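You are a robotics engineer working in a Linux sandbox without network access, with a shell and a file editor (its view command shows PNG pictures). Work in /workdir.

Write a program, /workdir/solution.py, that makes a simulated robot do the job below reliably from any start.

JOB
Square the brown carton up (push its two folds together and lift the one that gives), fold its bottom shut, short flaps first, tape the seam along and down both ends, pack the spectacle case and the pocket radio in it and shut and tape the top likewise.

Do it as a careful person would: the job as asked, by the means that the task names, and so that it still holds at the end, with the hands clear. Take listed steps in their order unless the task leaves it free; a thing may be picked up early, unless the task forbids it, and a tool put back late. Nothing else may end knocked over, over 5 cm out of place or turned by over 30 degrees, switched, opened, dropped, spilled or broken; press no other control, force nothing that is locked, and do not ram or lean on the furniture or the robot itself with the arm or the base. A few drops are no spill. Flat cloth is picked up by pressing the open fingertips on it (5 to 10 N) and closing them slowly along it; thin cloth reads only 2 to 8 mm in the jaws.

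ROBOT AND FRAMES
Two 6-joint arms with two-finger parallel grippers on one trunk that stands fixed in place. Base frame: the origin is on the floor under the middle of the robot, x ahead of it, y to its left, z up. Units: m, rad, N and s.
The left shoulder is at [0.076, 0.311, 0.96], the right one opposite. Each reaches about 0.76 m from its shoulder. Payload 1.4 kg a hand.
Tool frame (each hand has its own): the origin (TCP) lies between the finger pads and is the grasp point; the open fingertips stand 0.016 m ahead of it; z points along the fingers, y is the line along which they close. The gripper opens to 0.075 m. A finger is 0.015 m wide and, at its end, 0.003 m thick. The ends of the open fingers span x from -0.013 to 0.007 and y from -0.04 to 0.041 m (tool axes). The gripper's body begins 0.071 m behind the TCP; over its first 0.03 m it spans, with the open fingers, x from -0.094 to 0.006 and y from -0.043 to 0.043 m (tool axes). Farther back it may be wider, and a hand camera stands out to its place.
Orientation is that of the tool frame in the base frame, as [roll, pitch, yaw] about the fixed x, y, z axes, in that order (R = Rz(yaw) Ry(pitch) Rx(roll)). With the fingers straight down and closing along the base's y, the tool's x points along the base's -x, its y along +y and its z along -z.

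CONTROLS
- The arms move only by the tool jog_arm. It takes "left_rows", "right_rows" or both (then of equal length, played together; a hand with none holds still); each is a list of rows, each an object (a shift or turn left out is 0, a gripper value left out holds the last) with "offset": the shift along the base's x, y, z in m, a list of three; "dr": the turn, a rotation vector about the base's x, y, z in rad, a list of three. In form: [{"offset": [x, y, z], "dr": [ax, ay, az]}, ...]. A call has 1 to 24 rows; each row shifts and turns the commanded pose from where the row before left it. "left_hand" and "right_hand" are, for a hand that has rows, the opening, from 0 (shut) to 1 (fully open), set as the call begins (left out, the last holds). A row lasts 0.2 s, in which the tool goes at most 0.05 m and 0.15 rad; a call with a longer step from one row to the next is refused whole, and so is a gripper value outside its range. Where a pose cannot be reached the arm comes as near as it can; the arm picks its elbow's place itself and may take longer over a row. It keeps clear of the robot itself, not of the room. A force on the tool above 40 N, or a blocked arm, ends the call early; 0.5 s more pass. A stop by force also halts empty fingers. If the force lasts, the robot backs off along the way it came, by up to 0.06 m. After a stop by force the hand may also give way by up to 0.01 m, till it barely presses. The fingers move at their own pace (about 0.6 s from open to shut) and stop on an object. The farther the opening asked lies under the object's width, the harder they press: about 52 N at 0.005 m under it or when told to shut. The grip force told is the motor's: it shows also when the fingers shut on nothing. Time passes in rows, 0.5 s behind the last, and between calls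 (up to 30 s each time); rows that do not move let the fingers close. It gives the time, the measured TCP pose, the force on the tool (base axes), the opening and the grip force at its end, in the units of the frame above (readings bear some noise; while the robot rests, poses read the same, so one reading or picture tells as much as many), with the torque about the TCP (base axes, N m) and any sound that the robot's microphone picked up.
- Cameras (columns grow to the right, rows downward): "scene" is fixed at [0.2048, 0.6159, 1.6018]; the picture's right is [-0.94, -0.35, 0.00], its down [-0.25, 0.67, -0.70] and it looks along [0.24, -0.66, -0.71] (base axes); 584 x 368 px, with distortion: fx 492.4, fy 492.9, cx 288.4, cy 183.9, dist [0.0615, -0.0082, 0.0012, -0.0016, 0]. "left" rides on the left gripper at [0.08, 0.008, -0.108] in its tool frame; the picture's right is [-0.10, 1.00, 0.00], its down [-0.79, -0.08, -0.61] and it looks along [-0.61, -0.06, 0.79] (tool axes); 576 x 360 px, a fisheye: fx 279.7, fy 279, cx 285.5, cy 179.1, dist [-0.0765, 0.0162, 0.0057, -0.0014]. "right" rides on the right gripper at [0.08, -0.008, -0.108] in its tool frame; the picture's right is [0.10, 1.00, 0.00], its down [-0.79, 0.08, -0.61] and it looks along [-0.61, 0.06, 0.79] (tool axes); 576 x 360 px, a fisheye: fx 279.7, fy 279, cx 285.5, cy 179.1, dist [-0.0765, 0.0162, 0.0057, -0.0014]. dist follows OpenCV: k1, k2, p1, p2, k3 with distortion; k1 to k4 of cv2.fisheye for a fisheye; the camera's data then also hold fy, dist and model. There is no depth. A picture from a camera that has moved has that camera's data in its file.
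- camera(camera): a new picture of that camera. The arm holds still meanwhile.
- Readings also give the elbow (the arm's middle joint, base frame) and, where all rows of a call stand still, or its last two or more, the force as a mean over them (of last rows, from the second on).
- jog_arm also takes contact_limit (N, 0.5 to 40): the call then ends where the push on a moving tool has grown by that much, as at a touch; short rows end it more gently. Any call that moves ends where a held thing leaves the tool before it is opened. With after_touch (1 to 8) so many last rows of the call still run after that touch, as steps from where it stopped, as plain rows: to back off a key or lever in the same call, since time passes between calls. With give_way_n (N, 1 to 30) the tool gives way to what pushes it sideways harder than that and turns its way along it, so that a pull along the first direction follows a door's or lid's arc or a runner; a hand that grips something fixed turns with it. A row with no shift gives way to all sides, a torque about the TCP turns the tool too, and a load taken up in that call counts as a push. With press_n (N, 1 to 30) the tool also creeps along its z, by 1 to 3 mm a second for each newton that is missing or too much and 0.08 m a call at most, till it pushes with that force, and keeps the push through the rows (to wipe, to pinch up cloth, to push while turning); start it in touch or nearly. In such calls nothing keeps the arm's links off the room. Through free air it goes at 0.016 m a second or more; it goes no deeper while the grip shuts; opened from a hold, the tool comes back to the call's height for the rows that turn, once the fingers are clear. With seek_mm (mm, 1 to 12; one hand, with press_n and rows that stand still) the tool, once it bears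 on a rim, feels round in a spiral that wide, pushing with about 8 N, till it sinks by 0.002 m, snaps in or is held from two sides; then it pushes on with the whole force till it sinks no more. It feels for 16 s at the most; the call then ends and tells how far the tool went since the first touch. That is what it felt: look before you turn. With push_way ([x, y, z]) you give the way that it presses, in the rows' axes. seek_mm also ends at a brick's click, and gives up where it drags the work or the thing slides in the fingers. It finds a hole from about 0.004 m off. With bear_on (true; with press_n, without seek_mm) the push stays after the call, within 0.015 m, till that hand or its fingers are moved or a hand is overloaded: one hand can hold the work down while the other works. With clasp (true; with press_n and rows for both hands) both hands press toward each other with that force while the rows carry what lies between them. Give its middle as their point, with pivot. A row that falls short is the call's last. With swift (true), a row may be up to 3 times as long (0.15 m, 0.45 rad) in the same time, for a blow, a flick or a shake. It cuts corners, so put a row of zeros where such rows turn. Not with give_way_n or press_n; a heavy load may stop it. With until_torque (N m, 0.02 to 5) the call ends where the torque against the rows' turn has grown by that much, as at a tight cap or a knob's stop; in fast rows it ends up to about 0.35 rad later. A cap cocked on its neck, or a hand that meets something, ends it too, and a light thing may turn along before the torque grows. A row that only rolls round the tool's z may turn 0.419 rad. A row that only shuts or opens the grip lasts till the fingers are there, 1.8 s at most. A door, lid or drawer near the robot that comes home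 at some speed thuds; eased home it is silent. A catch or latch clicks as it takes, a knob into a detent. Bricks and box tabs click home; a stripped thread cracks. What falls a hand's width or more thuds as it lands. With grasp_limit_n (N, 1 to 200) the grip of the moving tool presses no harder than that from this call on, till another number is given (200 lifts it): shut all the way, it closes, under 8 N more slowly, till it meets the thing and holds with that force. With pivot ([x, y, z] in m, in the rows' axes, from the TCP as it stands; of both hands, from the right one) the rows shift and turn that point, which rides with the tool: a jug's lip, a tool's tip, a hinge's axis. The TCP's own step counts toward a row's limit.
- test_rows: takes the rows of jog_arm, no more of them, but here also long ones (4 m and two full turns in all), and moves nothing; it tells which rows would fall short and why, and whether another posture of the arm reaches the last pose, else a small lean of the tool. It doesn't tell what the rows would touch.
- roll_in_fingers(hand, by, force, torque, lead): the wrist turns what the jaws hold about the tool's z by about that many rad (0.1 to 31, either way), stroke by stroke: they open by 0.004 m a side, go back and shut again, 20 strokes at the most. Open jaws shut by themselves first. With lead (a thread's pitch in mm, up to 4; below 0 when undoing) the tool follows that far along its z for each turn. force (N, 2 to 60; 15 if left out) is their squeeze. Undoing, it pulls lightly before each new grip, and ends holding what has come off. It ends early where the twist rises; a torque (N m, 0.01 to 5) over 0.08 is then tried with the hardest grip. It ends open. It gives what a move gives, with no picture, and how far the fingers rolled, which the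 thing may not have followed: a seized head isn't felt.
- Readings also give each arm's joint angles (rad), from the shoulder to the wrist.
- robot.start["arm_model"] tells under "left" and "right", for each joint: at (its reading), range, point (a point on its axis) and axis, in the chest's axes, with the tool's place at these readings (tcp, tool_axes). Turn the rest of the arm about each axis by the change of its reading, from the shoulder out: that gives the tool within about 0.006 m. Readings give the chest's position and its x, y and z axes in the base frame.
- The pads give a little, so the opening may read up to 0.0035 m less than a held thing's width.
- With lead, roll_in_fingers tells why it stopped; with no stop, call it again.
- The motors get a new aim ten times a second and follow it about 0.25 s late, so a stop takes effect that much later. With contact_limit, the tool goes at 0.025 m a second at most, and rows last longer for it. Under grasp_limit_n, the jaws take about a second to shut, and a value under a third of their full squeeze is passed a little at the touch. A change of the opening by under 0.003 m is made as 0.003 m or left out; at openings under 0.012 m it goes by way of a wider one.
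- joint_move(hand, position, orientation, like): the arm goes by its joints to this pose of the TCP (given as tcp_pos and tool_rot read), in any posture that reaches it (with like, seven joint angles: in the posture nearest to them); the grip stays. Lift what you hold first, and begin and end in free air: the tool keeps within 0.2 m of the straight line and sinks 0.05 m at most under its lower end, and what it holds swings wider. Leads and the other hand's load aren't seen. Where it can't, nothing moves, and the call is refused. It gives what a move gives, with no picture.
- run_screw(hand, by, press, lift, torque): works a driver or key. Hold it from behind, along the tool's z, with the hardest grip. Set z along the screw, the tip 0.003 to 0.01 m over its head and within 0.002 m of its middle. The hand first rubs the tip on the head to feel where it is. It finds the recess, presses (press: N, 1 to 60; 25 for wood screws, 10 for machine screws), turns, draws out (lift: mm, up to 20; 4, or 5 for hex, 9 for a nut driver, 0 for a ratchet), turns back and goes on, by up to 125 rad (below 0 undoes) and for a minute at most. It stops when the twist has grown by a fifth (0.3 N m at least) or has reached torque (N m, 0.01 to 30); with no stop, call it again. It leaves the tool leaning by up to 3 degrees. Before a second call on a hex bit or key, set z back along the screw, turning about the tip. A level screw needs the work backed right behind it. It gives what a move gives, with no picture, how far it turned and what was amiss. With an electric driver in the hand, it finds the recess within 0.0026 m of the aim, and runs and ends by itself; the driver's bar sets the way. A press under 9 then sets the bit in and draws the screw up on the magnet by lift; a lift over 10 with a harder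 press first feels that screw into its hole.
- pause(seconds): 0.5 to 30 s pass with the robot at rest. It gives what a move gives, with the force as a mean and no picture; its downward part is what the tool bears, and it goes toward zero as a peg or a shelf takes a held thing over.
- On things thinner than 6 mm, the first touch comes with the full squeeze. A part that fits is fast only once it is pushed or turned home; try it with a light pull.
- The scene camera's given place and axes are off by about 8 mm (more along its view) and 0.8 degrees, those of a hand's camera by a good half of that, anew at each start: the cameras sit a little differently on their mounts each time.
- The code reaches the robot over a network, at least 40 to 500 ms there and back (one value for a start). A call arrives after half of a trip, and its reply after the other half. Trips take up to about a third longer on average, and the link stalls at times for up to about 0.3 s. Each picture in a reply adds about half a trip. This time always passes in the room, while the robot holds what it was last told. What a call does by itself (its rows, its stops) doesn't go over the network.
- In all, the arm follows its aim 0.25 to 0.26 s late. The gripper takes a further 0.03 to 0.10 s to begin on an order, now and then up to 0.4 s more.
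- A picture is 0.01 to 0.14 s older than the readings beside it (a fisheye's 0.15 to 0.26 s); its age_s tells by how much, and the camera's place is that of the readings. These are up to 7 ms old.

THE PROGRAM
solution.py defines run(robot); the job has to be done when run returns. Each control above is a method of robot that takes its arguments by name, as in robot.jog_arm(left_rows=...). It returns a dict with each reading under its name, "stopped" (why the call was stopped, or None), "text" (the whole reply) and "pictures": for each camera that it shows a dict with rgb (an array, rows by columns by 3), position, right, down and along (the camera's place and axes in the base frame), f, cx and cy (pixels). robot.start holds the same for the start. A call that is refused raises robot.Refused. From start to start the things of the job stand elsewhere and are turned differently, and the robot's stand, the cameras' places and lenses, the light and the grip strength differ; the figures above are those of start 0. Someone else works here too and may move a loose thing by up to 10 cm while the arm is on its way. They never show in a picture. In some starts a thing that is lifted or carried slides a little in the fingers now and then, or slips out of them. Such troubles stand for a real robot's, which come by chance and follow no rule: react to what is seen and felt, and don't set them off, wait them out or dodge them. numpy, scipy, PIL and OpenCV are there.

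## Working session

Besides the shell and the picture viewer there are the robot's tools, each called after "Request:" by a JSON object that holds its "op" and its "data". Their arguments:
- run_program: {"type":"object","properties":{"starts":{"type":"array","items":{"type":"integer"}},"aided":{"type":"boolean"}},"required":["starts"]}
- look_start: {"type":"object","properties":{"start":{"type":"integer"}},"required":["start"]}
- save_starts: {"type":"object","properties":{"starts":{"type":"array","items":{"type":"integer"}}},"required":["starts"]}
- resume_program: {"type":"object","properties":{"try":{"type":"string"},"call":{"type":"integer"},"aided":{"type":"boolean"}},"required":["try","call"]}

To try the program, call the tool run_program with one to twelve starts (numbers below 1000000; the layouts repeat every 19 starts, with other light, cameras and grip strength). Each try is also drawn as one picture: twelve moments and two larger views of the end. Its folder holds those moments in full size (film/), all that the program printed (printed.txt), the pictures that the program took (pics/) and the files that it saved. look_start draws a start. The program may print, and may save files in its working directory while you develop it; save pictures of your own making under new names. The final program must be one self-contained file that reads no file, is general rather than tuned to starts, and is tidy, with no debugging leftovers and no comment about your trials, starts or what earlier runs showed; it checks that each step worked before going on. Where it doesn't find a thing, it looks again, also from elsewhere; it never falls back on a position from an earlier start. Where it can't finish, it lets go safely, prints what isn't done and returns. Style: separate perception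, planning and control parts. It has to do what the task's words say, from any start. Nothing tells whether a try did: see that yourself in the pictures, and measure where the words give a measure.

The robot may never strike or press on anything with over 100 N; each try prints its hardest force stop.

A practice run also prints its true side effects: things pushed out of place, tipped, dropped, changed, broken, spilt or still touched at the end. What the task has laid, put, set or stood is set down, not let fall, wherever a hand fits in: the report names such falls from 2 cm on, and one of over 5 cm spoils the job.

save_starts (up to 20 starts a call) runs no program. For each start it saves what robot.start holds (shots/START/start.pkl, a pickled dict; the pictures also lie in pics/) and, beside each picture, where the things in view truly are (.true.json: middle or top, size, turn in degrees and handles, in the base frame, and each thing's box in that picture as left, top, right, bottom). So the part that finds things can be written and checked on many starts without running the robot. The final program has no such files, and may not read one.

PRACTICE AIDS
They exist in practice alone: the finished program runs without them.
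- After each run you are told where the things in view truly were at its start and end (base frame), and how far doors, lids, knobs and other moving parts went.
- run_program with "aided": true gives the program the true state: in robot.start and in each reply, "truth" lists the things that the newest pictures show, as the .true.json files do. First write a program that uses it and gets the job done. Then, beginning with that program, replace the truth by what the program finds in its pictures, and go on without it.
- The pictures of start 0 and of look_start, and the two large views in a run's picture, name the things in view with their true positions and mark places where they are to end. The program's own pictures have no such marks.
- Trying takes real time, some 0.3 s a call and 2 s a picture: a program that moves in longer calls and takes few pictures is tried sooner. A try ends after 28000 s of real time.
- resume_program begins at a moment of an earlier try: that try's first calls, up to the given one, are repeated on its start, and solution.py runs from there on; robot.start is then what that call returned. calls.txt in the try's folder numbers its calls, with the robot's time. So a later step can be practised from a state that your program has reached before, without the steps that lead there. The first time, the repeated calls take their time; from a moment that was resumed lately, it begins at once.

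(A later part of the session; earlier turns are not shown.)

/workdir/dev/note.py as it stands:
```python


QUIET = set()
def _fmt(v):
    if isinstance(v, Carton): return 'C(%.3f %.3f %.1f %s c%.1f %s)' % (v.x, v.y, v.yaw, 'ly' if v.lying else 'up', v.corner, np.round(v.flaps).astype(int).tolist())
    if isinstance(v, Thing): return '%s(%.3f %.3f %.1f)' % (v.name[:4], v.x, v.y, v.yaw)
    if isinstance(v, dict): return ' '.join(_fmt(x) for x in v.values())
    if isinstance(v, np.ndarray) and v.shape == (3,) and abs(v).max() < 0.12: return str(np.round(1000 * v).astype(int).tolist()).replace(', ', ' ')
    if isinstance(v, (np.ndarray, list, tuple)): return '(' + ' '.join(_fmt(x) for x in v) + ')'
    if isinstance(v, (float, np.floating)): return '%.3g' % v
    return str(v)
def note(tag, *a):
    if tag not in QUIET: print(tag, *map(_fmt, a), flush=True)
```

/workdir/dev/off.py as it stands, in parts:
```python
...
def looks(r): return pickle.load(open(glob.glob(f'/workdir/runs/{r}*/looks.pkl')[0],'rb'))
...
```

```bash
cd /workdir; cat dev/src/6_control.py | sed -n 150,296p; sed -n 290,376p dev/src/7_skills.py
```

```text
        self.follow({hand: [self.command[hand]] * rows}, 0.01, **{hand + '_hand': gap / OPEN}, **options)

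    def travel(self, hand, aim, boxes, gap=None):
        """Goes to an aim round the boxes and the other arm, slowly where they are near. The fingers go to `gap`."""
        self.anchor(hand)
        arm, here, shape, other = ARMS[hand], self.joints(hand), self.shape(hand, gap or 0.0), self.spheres(OTHER[hand])
        goal, margin = arm.solve(*aim.pose())
        way = route(arm, here, goal, shape, boxes, other)
        if margin < 0 or way is None:
            raise Trouble(f'the {hand} hand finds no way to {aim.point.round(2)}')
        joints = np.vstack([np.linspace(first, last, 150) for first, last in zip([here, *way], way)])
        tcp, axes = arm.pose(joints)
        moves = np.maximum(norm(np.diff(tcp, axis=0)), 0.3 * norm(turn_between(axes[:-1], axes[1:])))
        free = room(arm.spheres(joints[1:], shape), boxes, other).min(-1)
        rows = np.cumsum(moves / np.clip(0.55 * free, 0.014, 0.037))
        path = [Aim(tcp[k], axes[k], at=ZERO) for k in np.searchsorted(rows, np.arange(1, rows[-1]))]
        self.bias[hand] = np.zeros(6)
        self.send({hand: path + [aim]}, 0.048, **({} if gap is None else {hand + '_hand': gap / OPEN}))


class Roller:
    """Runs the tape gun's roller over a carton by feel. `felt` is how far the carton has proved to be off its place."""

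    def __init__(self, arms, seam):
        self.arms, self.seam, self.felt, self.error = arms, seam, ZERO, ZERO

    def roll(self, *stations, feel=ZERO, step=0.01, heed=0.008):
        """Rolls through the stations, feeling for the carton in the direction `feel`. Gives the sounds on the way."""
        def aims_at(station):
            aim = self.seam.rolling(*station)
            return {'right': aim.moved(self.felt, aim.force)}

        self.arms.sounds = ''
        self.error = self.arms.track(aims_at, stations * (2 if len(stations) == 1 else 1), step, feel)['right']
        self.felt = np.clip(self.felt + feel * np.clip(self.error @ feel, -heed, heed), -0.025, 0.025)
        note('roll', stations[-1], self.error @ self.seam.carton.axes, self.felt @ self.seam.carton.axes, np.degrees(turn_between(self.seam.rolling(*stations[-1]).axes, self.arms.pose('right')[1]) @ self.seam.carton.axes).round(), (self.arms.reading['right_force'] @ self.seam.carton.axes).round(), self.arms.sounds)
        if norm(self.error) > 0.045:
            raise Trouble('the roller has left its way')
        return self.arms.sounds

    def roll_each(self, stations, **options):
        return ''.join(self.roll(station, **options) for station in stations)


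class Eyes:
    """Takes the pictures and keeps the world up to date with them."""

    def __init__(self, arms, world):
        self.arms, self.world, self.calibration, self.tints = arms, world, arms.calibration, {}

    def view(self, name, picture, reading):
        joints = {hand: read_joints(reading, hand) for hand in HANDS}
        shapes = {hand: hand_spheres(reading[hand + '_finger_gap']) for hand in HANDS}
        robot = np.vstack([ARMS[hand].spheres(joints[hand], shapes[hand]) for hand in HANDS])
        view = View(name, picture, joints.get(name), robot, self.tints.get(name))
        self.tints[name] = view.tint
        return self.calibration.correct(view)

    def shoot(self, names=HANDS + ('scene',)):
        self.arms.wait(0.5)
        return [self.view(name, self.arms.call('camera', camera=name)['pictures'][name], self.arms.reading)
                for name in names]

    def first_views(self):
        """New views and those from the start; the open fingers in them tell where the hands' cameras sit."""
        start = self.arms.robot.start
        views = self.shoot()
        views += [self.view(name, picture, start) for name, picture in start['pictures'].items()]
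        for hand in HANDS:
            self.calibration.mount[hand] = mount_shift(hand, [view for view in views if view.name == hand])
        return [self.calibration.correct(view) for view in views]

    def survey(self, views):
        """Looks for all things anywhere on the table. Tells whether those of the job were found."""
        things = [search(views, Carton(0.48, -0.2, -90, corner=2), (0.2, 0.35, 90))[0],
                  search(views, Gun(0.48, -0.45, 0), (0.2, 0.45, 180))[0]]
        for view in views:
            if view.name in HANDS:
                align(view, things)
        sightings = self.calibration.fit(views, things, [], (14, 10, 7, 5, 3, 3))
        self.calibration.learn(sightings[0])
        things = [sighting.thing for sighting in sightings]
        views = [self.calibration.correct(view) for view in views]
        radio = search(views, Radio(0.48, 0.15, 0), (0.2, 0.3, 90))[0]
        things += [radio, search(views, Case(radio.x, radio.y, radio.yaw), (0.2, 0.2, 90))[0]]
        sightings = self.calibration.fit(views, things, [])
        self.calibration.learn(sightings[0])
        carton, gun, radio, case = (sighting.thing for sighting in sightings)
        tray = search(views, Tray(*(radio.place + case.place)[:2] / 2, case.yaw), (0.06, 0.06, 30))[0]
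        leaflet = search(views, Leaflet(0.7, -0.15, -90), (0.18, 0.3, 40))[0]
        carton = carton.at(carton.place, wrap(carton.yaw + 90, 180) - 90)
        for thing in (carton, gun.at(gun.place, wrap(gun.yaw)), radio, case, tray, leaflet):
            self.world.put(thing)
        self.world.front = table_edge(views, np.array([0.05, -0.5, 0]), heading(0), 0.6 * heading(90))[0]
        corner = np.array([self.world.front + 0.02, tray.y + 0.62, 0])
        self.world.left = table_edge(views, corner, heading(-90), 0.15 * heading(0))[1]
        note('survey', [s.agreement for s in sightings], self.world.things, self.world.front, self.world.left)
        return all(sighting.agreement > 0.42 for sighting in sightings)

    def sighting(self, views, guess, screens, spread=None):
        """Fits a thing to the views, after a search within a spread if one is given.

        Brown things behind a standing carton can draw its flaps away, so it is fitted once more, closely.
        """
        views = [self.calibration.correct(view) for view in views]
        guess = search(views, guess, spread, screens)[0] if spread else guess
        wide = self.calibration.fit(views, [guess], screens, (20, 14, 9, 6, 4, 3))[0]
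        if not isinstance(guess, Carton) or guess.lying:
            return wide
        close = self.calibration.fit(views, [guess.at(wide.thing.place, wide.thing.yaw)], screens, (9, 6, 4, 3))[0]
        return close if close.agreement > wide.agreement - 0.03 else wide

    def locate(self, name, views, wary=False):
        """Fits a thing where it should be, else near there, in each state that it may be in. Tells if it was found.

        It takes more proof that the thing has another side up; in a wary look also that it is elsewhere.
        """
        def credit(sighting):
            return sighting.worth + 0.06 * (sighting.thing.axes[2] @ expected.axes[2] > 0.7)

        expected, screens, found = self.world.things[name], self.world.surroundings(name), []
        screens += self.world.carton.parts() if name != Carton.name else []
        screens += [box for hand in HANDS if self.arms.load[hand] for box in self.arms.held(hand).parts()]
        states = (expected, *self.world.otherwise[name])
        for guesses, spread in ((states, None), (dict.fromkeys([*states, *expected.fallen()]), expected.roaming)):
            found += [self.sighting(views, guess, screens, spread) for guess in guesses]
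            best = max(found, key=credit)
            note('locate', name, found[-len(guesses):])
            if best.worth > 0.78:
                break
        if best.worth < (0.72 if wary and best.thing.apart(expected) >= 0.02 else 0.55):
            return False
        self.calibration.learn(best)
        self.world.put(best.thing)
        return True

    def locate_load(self, hand, views):
        """Finds how a thing sits in the fingers. Tells whether it was seen."""
        reaches = (30, 20, 14, 9, 6, 4, 3)
        held, agreement, _, _ = self.calibration.fit(views, [self.arms.held(hand)], self.world.obstacles(), reaches)[0]
        tcp, axes = self.arms.pose(hand)
        note('load', agreement, (tcp - held.centre) @ held.axes - self.arms.load[hand].point, np.degrees(turn_between(held.axes.T @ axes, self.arms.load[hand].axes)))
        if agreement > 0.5:
            self.arms.load[hand] = Grasp(held.kind, (tcp - held.centre) @ held.axes, held.axes.T @ axes)
        return agreement > 0.5


            errors = self.arms.sweep(lambda bend: {hand: aim(hand, bend) for hand in strokes}, thirds(first, last))
            for hand, stroke in strokes.items():
                self.arms.learn(hand, errors[hand] * UP * stroke.holds(carton, last))
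                reached = min(last, full_bend(carton, {hand: stroke}))
                back = [aim(hand, bend, 0.001).moved(0.012 * UP) for bend in np.linspace(reached, reached / 3, 10)]
                rise = (carton.centre[2] + 0.142 - back[-1].point[2]) * UP - 0.025 * back[-1].axes[:, 2] * [1, 1, 0]
                self.holding[hand] = back + [back[-1].moved(rise)]
            lag = max(errors[hand] @ stroke.touch(carton, last)[1] for hand, stroke in strokes.items())
            note('fold', last, lag * 1000, *errors.values(), *(self.arms.reading[hand + '_force'] for hand in strokes))
            if lag > 0.015:
                raise Trouble('a flap does not fold')
        self.world.put(carton.folded({stroke.wall: stroke.angle for stroke in strokes.values()}))

    def crease(self, wall):
        """Bends a long flap in so far that it stays over the short flaps' edges."""
        def plan(carton):
            creasing = Creasing(carton, wall).choose_slant(self.world.surroundings(), self.arms.spheres('right'))
            return {'left': creasing.aim(carton.flaps[wall], 0.06)}, creasing.slant

        arms, slant = self.arms, self.approach(Carton.name, plan, Creasing.GAP)
        carton = self.world.carton
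        creasing, start = Creasing(carton, wall, slant), carton.flaps[wall]
        self.world.put(carton, carton.folded({wall: Creasing.RESTING}), carton.folded({wall: 0}))
        arms.reach({'left': creasing.aim(start, 0.045)}, within=0.004)
        arms.reach({'left': creasing.aim(start)}, 0.012, 0.004)
        arms.grip('left', 0.0, 7, grasp_limit_n=40)
        note('crease', 0, arms.gap('left'))
        self.feel_pinch('flap')
        for first, last in pairwise([*np.linspace(start, Creasing.DEEPEST, 7), Creasing.DEEPEST]):
            arms.track(lambda angle: {'left': creasing.aim(angle, force=-3 * cos(angle) * UP)}, thirds(first, last))
            note('crease', last, arms.gap('left'), arms.point('left', ZERO) - creasing.aim(last).point, arms.reading['left_force'])
        arms.wait(4)
        note('peek', 'creased')
        arms.sweep(lambda angle: {'left': creasing.aim(angle)}, np.linspace(Creasing.DEEPEST, Creasing.RESTING, 6))
        arms.grip('left', 0.02, grasp_limit_n=200)
        arms.send({'left': [creasing.aim(Creasing.RESTING, back) for back in (0.01, 0.06)]})
        self.world.put(carton.folded({wall: Creasing.RESTING}))

    def let_go(self, *hands):
        """Takes the hands off what they hold, back the way they came."""
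        self.arms.send({hand: self.holding.pop(hand) for hand in hands})

    # ------------------------------------------------------------------------------------------- taking and laying down
    def pick_up(self, hand, grasp, thing, skewed):
        """Grips a thing from close before it, in a grasp or a skewed form of it, and lifts it a little.

        If the fingers prove to have caught the tray's rim as well, they grip higher.
        """
        for higher in (0.0, 0.006, 0.011):
            if higher:
                self.arms.grip(hand, grasp.opening)
            self.arms.reach({hand: skewed.on(thing, higher)}, 0.012, 0.004)
            self.arms.grip(hand, 0.0, 8, grasp_limit_n=thing.SQUEEZE)
            note('gap', self.arms.gap(hand))
            if not (isinstance(thing, Item) and 0.002 < self.arms.gap(hand) - thing.width < 2 * Tray.width):
                break
        if not self.arms.grips(hand, thing):
            raise Trouble(f'the {thing.name} is not in the fingers as it should be')
        self.arms.load[hand], self.taken[hand] = replace(grasp, point=grasp.point + higher * UP), thing
        self.slipped.discard(thing.name)
        del self.world.things[thing.name]
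        self.arms.track(lambda up: {hand: skewed.on(thing, higher + up)}, [0, 0.015, 0.03], 0.01)

    def take(self, hand, grasp, rise):
        """Goes to a thing, grips it and lifts it. Gives the thing as it lay."""
        def plan(thing):
            skewed = grasp.skewed(hand, thing, self.world.obstacles(thing.name))[0]
            return {hand: skewed.before(thing)}, skewed

        skewed, thing = self.approach(grasp.kind.name, plan, grasp.opening), self.world.things[grasp.kind.name]
        self.arms.reach({hand: skewed.before(thing, 0.05)})
        self.pick_up(hand, grasp, thing, skewed)
        self.arms.send({hand: [skewed.on(thing, rise)]})
        return thing

    def lay(self, hand, thing, grasp):
        """Lowers the thing in the hand on to its place from a little above that, and opens the fingers."""
        self.arms.reach({hand: grasp.on(thing, 0.015)}, 0.012, 0.004)
        self.arms.send({hand: [grasp.on(thing), grasp.on(thing, 0, -thing.WEIGHT * UP)]}, 0.005)
        self.arms.load[hand] = None
        self.world.put(thing)
        self.arms.send({hand: [grasp.on(thing, -0.002)]}, 0.005)
        self.arms.grip(hand, thing.width + (0.03 if isinstance(thing, Gun) else 0.01))
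        self.arms.send({hand: [grasp.on(thing, 0.01), grasp.on(thing, 0.08)]}, 0.015)

    def lay_back(self, hand):
        """Lays the thing in the hand down where it was taken."""
```

```bash
cd /workdir; sed -n 440,530p dev/src/5_planning.py; sed -n 660,745p dev/src/5_planning.py; cat dev/h_gdrop.py dev/h_gsee.py /tmp/o.py /tmp/t4.py
```

```text
    def aim(self, angle, back=0.0, force=ZERO):
        return Aim(*self.tool_pose(angle, back, self.slant), force, ZERO)

    def choose_slant(self, boxes, other):
        stations, slants = ((0, 0.06), (0, 0), (30, 0), (self.DEEPEST, 0), (self.RESTING, 0.06)), np.arange(40, 91, 2.0)
        boxes = boxes + [part for number, part in enumerate(self.carton.parts()) if number != 3 * self.wall + 1]
        tcp, axes = (np.stack(part, 1) for part in zip(*(self.tool_pose(*at, slants) for at in stations)))
        scores = overall(ease('left', tcp, axes, [boxes] * len(stations), hand_spheres(CARD), other))
        note('creasing', scores.max(), slants[np.argmax(scores)])
        self.slant = slants[np.argmax(scores)]
        return self


@dataclass(frozen=True, eq=False)
class Grasp:
    """How the tool sits on a kind of thing: the TCP and the tool's axes in the thing's own frame."""
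    kind: type
    point: np.ndarray
    axes: np.ndarray

    BACK = 0.1

    @property
    def opening(self):
        return min(self.kind.width + 0.035, OPEN)

    def in_tool(self, points):
        return (points - self.point) @ self.axes

    def shape(self):
        """Spheres round the hand and the thing, in the tool frame."""
        spheres = self.kind.own_spheres()
        spheres[:, :3] = self.in_tool(spheres[:, :3])
        return np.vstack([hand_spheres(self.kind.width), spheres])

    def held(self, tcp, axes):
        """The thing in a hand with that pose."""
        return Held(self.kind, tcp + axes @ self.in_tool(ZERO), axes @ self.axes.T)

    def on(self, thing, up=0.0, force=ZERO):
        """The aim that holds the thing where it is, or above that."""
        return Aim(thing.centre + up * UP, thing.axes @ self.axes, force, self.in_tool(ZERO))

    def before(self, thing, back=BACK):
        """The aim from which the open fingers go straight to the thing, and from which their camera sees it."""
        aim = self.on(thing)
        return aim.moved(-back * unit(aim.axes[:, 2] - 0.15 * UP))

    def stations(self, thing):
        """The aims before, at and after the taking of a thing."""
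        return [self.before(thing), self.on(thing), self.on(thing, 0.06)]

    def unwound(self, thing):
        """The thing with its yaw counted from the middle of the right wrist's range."""
        middle = bearing(self.axes[:, 1]) % 360 - 110
        return thing.at(thing.place, middle + wrap(thing.yaw - middle))

    def skewed(self, hand, thing, boxes):
        """The grasp, turned as little as will let the hand reach a thing; the closing fingers then turn the thing.

        Also gives how easy that is.
        """
        def axes(skews):
            return turned(np.radians(skews) @ np.eye(3)[[0, 2]]) @ self.axes

        def rate(skews):
            tcp = poses_of(self.stations(thing))[0]
            turns = np.stack([thing.axes @ axes(skews)] * 3, 1)
            eases = ease(hand, tcp, turns, [boxes] * 3, hand_spheres(self.opening))
            return np.minimum(eases.min(-1), 0.55) - norm(skews) / 50

        score, skew = maximise(rate, (0, 0), (10, 10), 40, 5)
        return replace(self, axes=axes(skew)), score


CARRYINGS = [Grasp(Gun, np.array([ahead, 0, 0]), tool(0, tilt)) for ahead, tilt in ((0, 20), (0.012, 31), (0.02, 41))]
REVERSED_CARRYINGS = [Grasp(Gun, np.array([ahead, 0, 0]), tool(0, tilt, 180))
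                      for ahead, tilt in ((0.015, 12), (0, 0), (-0.018, -15))]
TAPING = Grasp(Gun, np.array([0.028, 0, 0.002]), tool(0, 14, 180))
RIM_PINCHES = [Grasp(Tray, np.array([along, across, 0.014]), tool(turn, tilt)) for along in (-0.108, 0.108)
               for across in (-0.04, 0.04) for turn in (-90, 90) for tilt in (10, 18, 26, 34)]


def taking_ease(hand, grasps, thing, boxes):
    """How easily a hand takes a thing in each of the grasps."""
    tcp, axes = map(np.array, zip(*(poses_of(grasp.stations(thing)) for grasp in grasps)))
    return ease(hand, tcp, axes, [boxes] * 3, hand_spheres(grasps[0].opening)).min(-1)


class Seam:
    """The way of the tape over a standing carton, from its right end to its left.
        away = np.hypot(3 * (there.x - 0.42), 2 * (there.y + 0.13)) + 0.015 * abs(there.yaw + 80)
        return min(footing(there, world), 1) - away

    return best_place(carton, rate, [0.44, -0.16, -80], [0.03, 0.05, 4])


def taping_place(carton, world, content=0.0):
    """Where, and how turned, the standing carton is best taped."""
    boxes = world.surroundings(Gun.name)

    def rate(there):
        shut = there.folded(dict.fromkeys(range(4), 90))
        placing = min(footing(shut, world), (there.x - world.front - 0.07) / 0.02)
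        away = 1.5 * np.hypot(there.x - 0.44, there.y + 0.11) + 0.01 * abs(there.yaw + 39)
        return min(Seam(shut).ease(boxes), placing, 1) - away

    return best_place(carton, rate, [0.47, -0.13, -40], [0.025, 0.04, 5], content)


def tipping_place(carton, world):
    """Where the standing carton is best tipped away from the robot."""
    def rate(there):
        edge = there.x - carton.depth * there.across[0] - END * abs(there.along[0]) - world.front
        placing = min(footing(there, world), footing(Tipping(there).outcome, world), edge / 0.02 + 2.5, 1)
        return placing - 2 * np.hypot(there.x - 0.43, there.y + 0.12) - 0.015 * abs(there.yaw + 78)

    return best_place(carton, rate, [0.45, -0.15, -78], [0.03, 0.04, 6])


def clear_place(carton, world):
    """The nearest place at which the carton leaves the reserved places free."""
    def rate(there):
        return min(footing(there, world), 1) - 3 * there.apart(carton) - 0.005 * abs(there.yaw + 70)

    return best_place(carton, rate, [carton.x, carton.y - 0.03, -60], [0.02, 0.05, 10], 0.3)


def carrying_for(guns, world):
    """The first grasp that takes the tape gun with ease at each of these places, else the easiest; and how easily."""
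    boxes, found = world.surroundings(Gun.name), []
    for grasps in (CARRYINGS, REVERSED_CARRYINGS):
        found += [(grasp, round(min(grasp.skewed('right', gun, boxes)[1] for gun in guns), 2)) for grasp in grasps]
        best = max(found, key=lambda pair: pair[1])
        if best[1] > FEASIBLE:
            break
    return best


def reaching_place(gun, world):
    """The nearest place, clear of the other things, at which the tape gun can be taken as it is turned."""
    boxes, body = world.obstacles(Gun.name), Gun.own_spheres()[:, :3]

    def rate(there):
        way = np.array([body @ on.axes.T + on.centre for on in (gun.toward(there, share) for share in (0.6, 0.8, 1))])
        clear = min(box_distance(way, boxes).min() / 0.06, (there.x - world.front - 0.02) / 0.04, (there.y + 0.7) / 0.05)
        return min(taking_ease('right', CARRYINGS + REVERSED_CARRYINGS, there, boxes).max(), clear, 1) - there.apart(gun)

    return best_place(gun, rate, [0.48, -0.52, gun.yaw], [0.04, 0.05, 0])


def parking_place(gun, carrying, work, world):
    """Where the tape gun can be laid down from the carrying grasp and taken in the taping grasp, clear of the work."""
    boxes, body = world.surroundings(Gun.name), Gun.own_spheres()[:, :3]

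    def rate(there):
        aims = [grasp.on(there, up) for grasp in (carrying, TAPING) for up in (0, 0.09)]
        way = np.array([body @ on.axes.T + on.centre for on in (gun.toward(there, share) for share in (0.3, 0.6, 1))])
        clear = min((norm((way[-1] - work.place)[:, :2]).min() - 0.17) / 0.05, box_distance(way, boxes).min() / 0.04,
                    (there.x - world.front - 0.02) / 0.04)
        eases = ease('right', *poses_of(aims), [boxes] * len(aims), hand_spheres(0.055))
        return min(eases.min(), clear, 1) - norm(there.place - gun.place) - 0.002 * abs(there.yaw - gun.yaw)

    return best_place(gun, rate, [gun.x - 0.03, -0.58, 55], [0.03, 0.05, 15])


def resting_place(home, carrying, world):
    """The place nearest to its own at which the tape gun can be laid down from a grasp."""
    boxes = world.surroundings(Gun.name)

    def rate(there):
        aims = [carrying.on(there, up) for up in (0, 0.08)]
        shift = there.place - home.place + 0.075 * (there.along - home.along)
        away = np.hypot(norm(shift), 0.0015 * (there.yaw - home.yaw))
        return min(ease('right', *poses_of(aims), [boxes] * 2, hand_spheres(0.055)).min(), 0.45) - 6 * away

    return best_place(home, rate, [home.x, home.y, home.yaw], [0.015, 0.015, 8])
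# test aid: lets the gun go part way to the sighting pose
import random
_send = Arms.send; GDROP = [1]; END_AFTER = False; SHARE = None
def send_(self, aims, *a, **k):
    names = [sys._getframe(i).f_code.co_name for i in (1, 2, 3)]
    if GDROP[0] and self.load['right'] and names == ['travel', 'go', 'sight_gun'] and 'right' in aims:
        GDROP[0] -= 1; share = SHARE or random.SystemRandom().uniform(0.4, 1.15); path = aims['right']
        _send(self, {'right': path[:max(1, round(share * len(path)))]}, *a, **k); h = self.held('right')
        print('DROP share %.2f of %d at' % (share, len(path)), h.centre.round(2), 'x', h.axes[:, 0].round(2), 'z', h.axes[:, 2].round(2))
        self.grip('right', 0.05); self.wait(1)
        if END_AFTER:
            JOB[0].recover(); JOB[0].stand_by('right', JOB[0].world.carton); JOB[0].eyes.shoot(); print(TRUTH.get('red tape gun')); raise KeyboardInterrupt
        raise Trouble('test drop')
    return _send(self, aims, *a, **k)
Arms.send = send_
MOST = 6
# test aid: after a drop, pictures of the fallen gun from several viewpoints, with the truth
def see(self):
    self.recover(); guess = self.world.things[Gun.name]; t = None
    for k, (shift, offset) in enumerate((((0, -0.12), (-0.2, 0.13, 0.32)), ((0.1, -0.2), (-0.2, 0.13, 0.32)), (None, (-0.17, 0.2, 0.24)), (None, (-0.2, 0.13, 0.32)), (None, (-0.2, 0.0, 0.24)))):
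        target = guess.at(guess.place + [*shift, 0], guess.yaw) if shift else guess.at(t['centre'], t['yaw']) if t else guess
        self.go({'right': self.lookout('right', target, offset)}); views = self.eyes.shoot(); t = TRUTH.get('red tape gun', t)
        LOG.append(dict(name='seek', call=CALL[0], views=[v.raw for v in views], world=freeze(self.world), cal=freeze(self.arms.calibration), truth=dict(TRUTH), by=["", "", ""])); dump()
    print(t); raise KeyboardInterrupt
_seal = Job.seal
def seal_(self):
    try: _seal(self)
    except Trouble: see(self)
Job.seal = seal_
SHARE = 0.82; MOST = 1
exec(open('/workdir/dev/off.py').read())
def true_gun(t):
    z = t['centre'][2]
    P = FLAT if t['tilt'] < 20 else FLIPPED if t['tilt'] > 160 else ON_EDGE if z < 0.8 else Posture(-90, -49, 0.155)
    g = Gun(0, 0, t['yaw'], P); c = np.array(t['centre']) - g.axes @ [0.075, 0.018, 0.008]
    return g.at(c, t['yaw']), c[2] - TABLE
if __name__ == '__main__':
    rows = []
    for r, ks in (('150', (0, 2, 4)), ('151', (0, 2, 4)), ('147', (1, 2, 4))):
        L = [l for l in looks(r) if l['name'] in ('seek', 'tape gun') and l['call'] > 250]; t = [l['truth']['red tape gun'] for l in L if 'red tape gun' in l['truth']][-1]; g, h = true_gun(t); print(r, g, h, len(L))
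        rows.append(np.hstack([draw(views_of(r, L[k])[0][1], [g], 1, reach=0) for k in ks]))
    cv2.imwrite('/tmp/m.png', np.vstack(rows))
```

View /tmp/m.png

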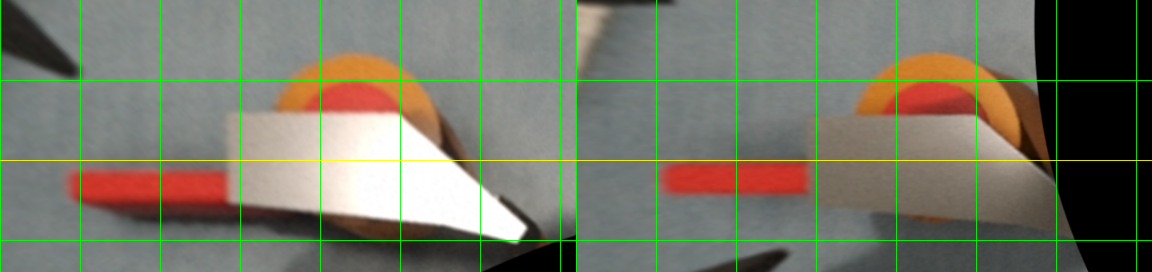

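```bash
cd /workdir; cat dev/off.py; cat dev/ed.py; cat > /tmp/t6.py <<'E'
exec(open('/tmp/t4.py').read().split("if __name__")[0])
import glob
for r in ('139_start1065','140','141','142','143','144','145','146','147','148','149','150','151'):
    for d in glob.glob('/workdir/runs/%s*' % r):
        try: L = looks(d.split('/')[-1])
        except Exception as e: print(d, 'none', e); continue
        L = [l for l in L if l['call'] > 230]
        print(d, [(l['name'], l['call'], l['by'][0] if l.get('by') else '') for l in L][:14])
        ts = [l['truth']['red tape gun'] for l in L if 'red tape gun' in l.get('truth', {})]
        if ts: print('   ', ts[-1]['centre'], ts[-1]['yaw'], ts[-1].get('tilt'))
E
python /tmp/t6.py 2>&1 | cut -c1-500
```

```text
# offline: all src + hook helpers
import sys,glob,pickle,json,time
OFFLINE=1
for f in sorted(glob.glob('/workdir/dev/src/*.py'))+['/workdir/dev/note.py','/workdir/dev/hook.py']: exec(compile(open(f).read(),f,'exec'))
def looks(r): return pickle.load(open(glob.glob(f'/workdir/runs/{r}*/looks.pkl')[0],'rb'))
def state(r,c): return thaw(pickle.load(open(glob.glob(f'/workdir/runs/{r}*/state_{c}.pkl')[0],'rb')))
from PIL import Image
def views_of(r, look):
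    """rebuild the View objects of a logged look"""
    d = glob.glob(f'/workdir/runs/{r}*/')[0]; files = sorted(glob.glob(d + 'pics/*.png'), key=lambda f: int(os.path.basename(f).split('_')[0]))
    calls = [l.split() for l in open(d + 'calls.txt') if l.strip().endswith('camera')]; calls = [int(c[0]) for c in calls]
    files = [f for f in files if int(os.path.basename(f).split('_')[0]) > 0]
    of = dict(zip(calls[::-1], files[::-1])); cal = thaw(look['cal']); out = []
    for raw in look['views']:
        f = of[raw['call']] if raw['call'] else d + 'pics/000_%s.png' % raw['name']
        assert raw['name'] in f, (f, raw['name'], raw['call'])
        pic = dict(raw['lens'], rgb=np.array(Image.open(f).convert('RGB'))); J = {h: read_joints(raw['reading'], h) for h in HANDS}
        v = View(raw['name'], pic, J.get(raw['name']), np.vstack([ARMS[h].spheres(J[h], raw['shapes'][h]) for h in HANDS]), raw['tint']); v.raw = raw; v.file = f
        out.append(cal.correct(v))
    return out, cal
def cal_pose(cal, reading, hand):
    o, s = cal.offsets(hand); t, a = ARMS[hand].pose(read_joints(reading, hand) + o); return t + s, a
def draw(view, things, scale=2, screens=(), reach=4):
    I = cv2.resize(view.lens['rgb'][..., ::-1], None, fx=scale, fy=scale, interpolation=cv2.INTER_CUBIC)
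    for th, col in zip(things, ((255, 255, 0), (255, 0, 255), (0, 255, 255))):
        B = th.parts(); m = edge_marks(B)
        for p in view.project(mark_points(B, *m[:2])):
            if abs(p).max() < 2000: cv2.circle(I, tuple(np.round(scale * (p + .5) - .5).astype(int)), 0, col)
    if things and reach:
        for p in match_outline(view, things[0], edge_marks(core_of(things[0])), list(screens), reach).pixels: cv2.circle(I, tuple(np.round(scale * (p + .5) - .5).astype(int)), 1, (0, 255, 0))
    return I
import re,glob
def F(k): return glob.glob('/workdir/dev/src/%d_*.py'%k)[0]
def sub(k,a,b,n=1):
    f=F(k); s=open(f).read(); assert a in s,(f,a); open(f,'w').write(s.replace(a,b,n))
def put(k,head,text):
    """replace the def/class starting with head (incl. indentation) by text"""
    f=F(k); L=open(f).read().split('\n'); i=[n for n,l in enumerate(L) if l.startswith(head)]; assert len(i)==1,(head,i); i=i[0]
    ind=len(head)-len(head.lstrip()); j=i+1
    while j<len(L) and (not L[j].strip() or len(L[j])-len(L[j].lstrip())>ind): j+=1
    while not L[j-1].strip(): j-=1
    new=text.strip('\n').split('\n') if text.strip() else []
    if not new:
        while j<len(L) and not L[j].strip(): j+=1
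    open(f,'w').write('\n'.join(L[:i]+new+L[j:]))
def before(k,head,text):
    f=F(k); s=open(f).read(); assert s.count('\n'+head)==1,(head,s.count('\n'+head))
    open(f,'w').write(s.replace('\n'+head,'\n'+text.strip('\n')+('\n\n' if head.startswith(' ') else '\n\n\n')+head))
/workdir/runs/139_start1065 none list index out of range
/workdir/runs/140_start1065 [('tape gun', 234, 'check'), ('tape gun', 239, 'approach'), ('tape gun', 258, 'check'), ('tape gun', 264, 'approach'), ('carton', 280, 'check'), ('carton', 287, 'approach'), ('carton', 300, 'check')]
    [0.797, -0.32, 0.764] 102.0 0
/workdir/runs/141_start1034 [('tape gun', 242, 'approach')]
    [0.477, -0.422, 0.764] 49.0 0
/workdir/runs/142_start1040 [('tape gun', 248, 'approach')]
    [0.46, -0.594, 0.764] 32.0 0
/workdir/runs/143_start1044 [('tape gun', 236, 'approach')]
    [0.483, -0.572, 0.764] 33.0 0
/workdir/runs/144_start1012 [('tape gun', 237, 'approach')]
    [0.513, -0.455, 0.764] 47.0 0
/workdir/runs/145_start1010 [('tape gun', 627, 'approach')]
    [0.44, -0.613, 0.764] 26.0 0
/workdir/runs/146_start1065 [('tape gun', 264, 'approach'), ('carton', 280, 'check'), ('tape gun', 284, 'check'), ('tape gun', 288, 'check'), ('tape gun', 294, 'approach'), ('tape gun', 299, 'inspect'), ('tape gun', 305, 'approach'), ('carton', 319, 'check'), ('tape gun', 323, 'check'), ('tape gun', 328, 'inspect'), ('tape gun', 333, 'inspect'), ('tape gun', 338, 'inspect'), ('carton', 344, 'check'), ('tape gun', 348, 'check')]
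    [0.699, -0.389, 0.784] 58.0 90
/workdir/runs/147_start1034 [('tape gun', 242, 'approach'), ('carton', 266, 'check'), ('tape gun', 270, 'check'), ('tape gun', 275, 'inspect'), ('tape gun', 280, 'inspect'), ('tape gun', 285, 'inspect'), ('carton', 300, 'check'), ('tape gun', 304, 'check'), ('tape gun', 309, 'inspect'), ('tape gun', 314, 'inspect'), ('tape gun', 319, 'inspect'), ('carton', 334, 'check'), ('tape gun', 338, 'check'), ('tape gun', 343, 'inspect')]
    [0.705, -0.296, 0.822] 88.0 90
/workdir/runs/148_start1065 [('tape gun', 264, 'approach'), ('carton', 289, 'check'), ('tape gun', 295, 'approach'), ('tape gun', 301, 'inspect'), ('carton', 317, 'check'), ('tape gun', 321, 'check'), ('carton', 343, 'check'), ('tape gun', 347, 'check'), ('carton', 369, 'check'), ('tape gun', 373, 'check'), ('carton', 395, 'check'), ('tape gun', 399, 'check')]
    [0.761, -0.307, 0.764] 105.0 0
/workdir/runs/149_start1044 [('tape gun', 236, 'approach'), ('carton', 261, 'check'), ('tape gun', 265, 'check'), ('tape gun', 282, 'check'), ('tape gun', 287, 'approach'), ('tape gun', 304, 'check'), ('tape gun', 310, 'approach'), ('load', 322, 'sight_gun'), ('carton', 327, 'approach'), ('carton', 384, 'is_taped'), ('carton', 390, 'approach'), ('carton', 405, 'check'), ('carton', 411, 'approach'), ('carton', 432, 'check')]
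    [0.509, -0.586, 0.764] 25.0 0
/workdir/runs/150_start1044 [('tape gun', 236, 'approach'), ('seek', 254, ''), ('seek', 259, ''), ('seek', 264, ''), ('seek', 269, ''), ('seek', 274, '')]
    [0.58, -0.479, 0.762] 177.0 176
/workdir/runs/151_start1034 [('tape gun', 242, 'approach'), ('seek', 259, ''), ('seek', 264, ''), ('seek', 269, ''), ('seek', 274, ''), ('seek', 279, '')]
    [0.7, -0.334, 0.784] 136.0 90
```

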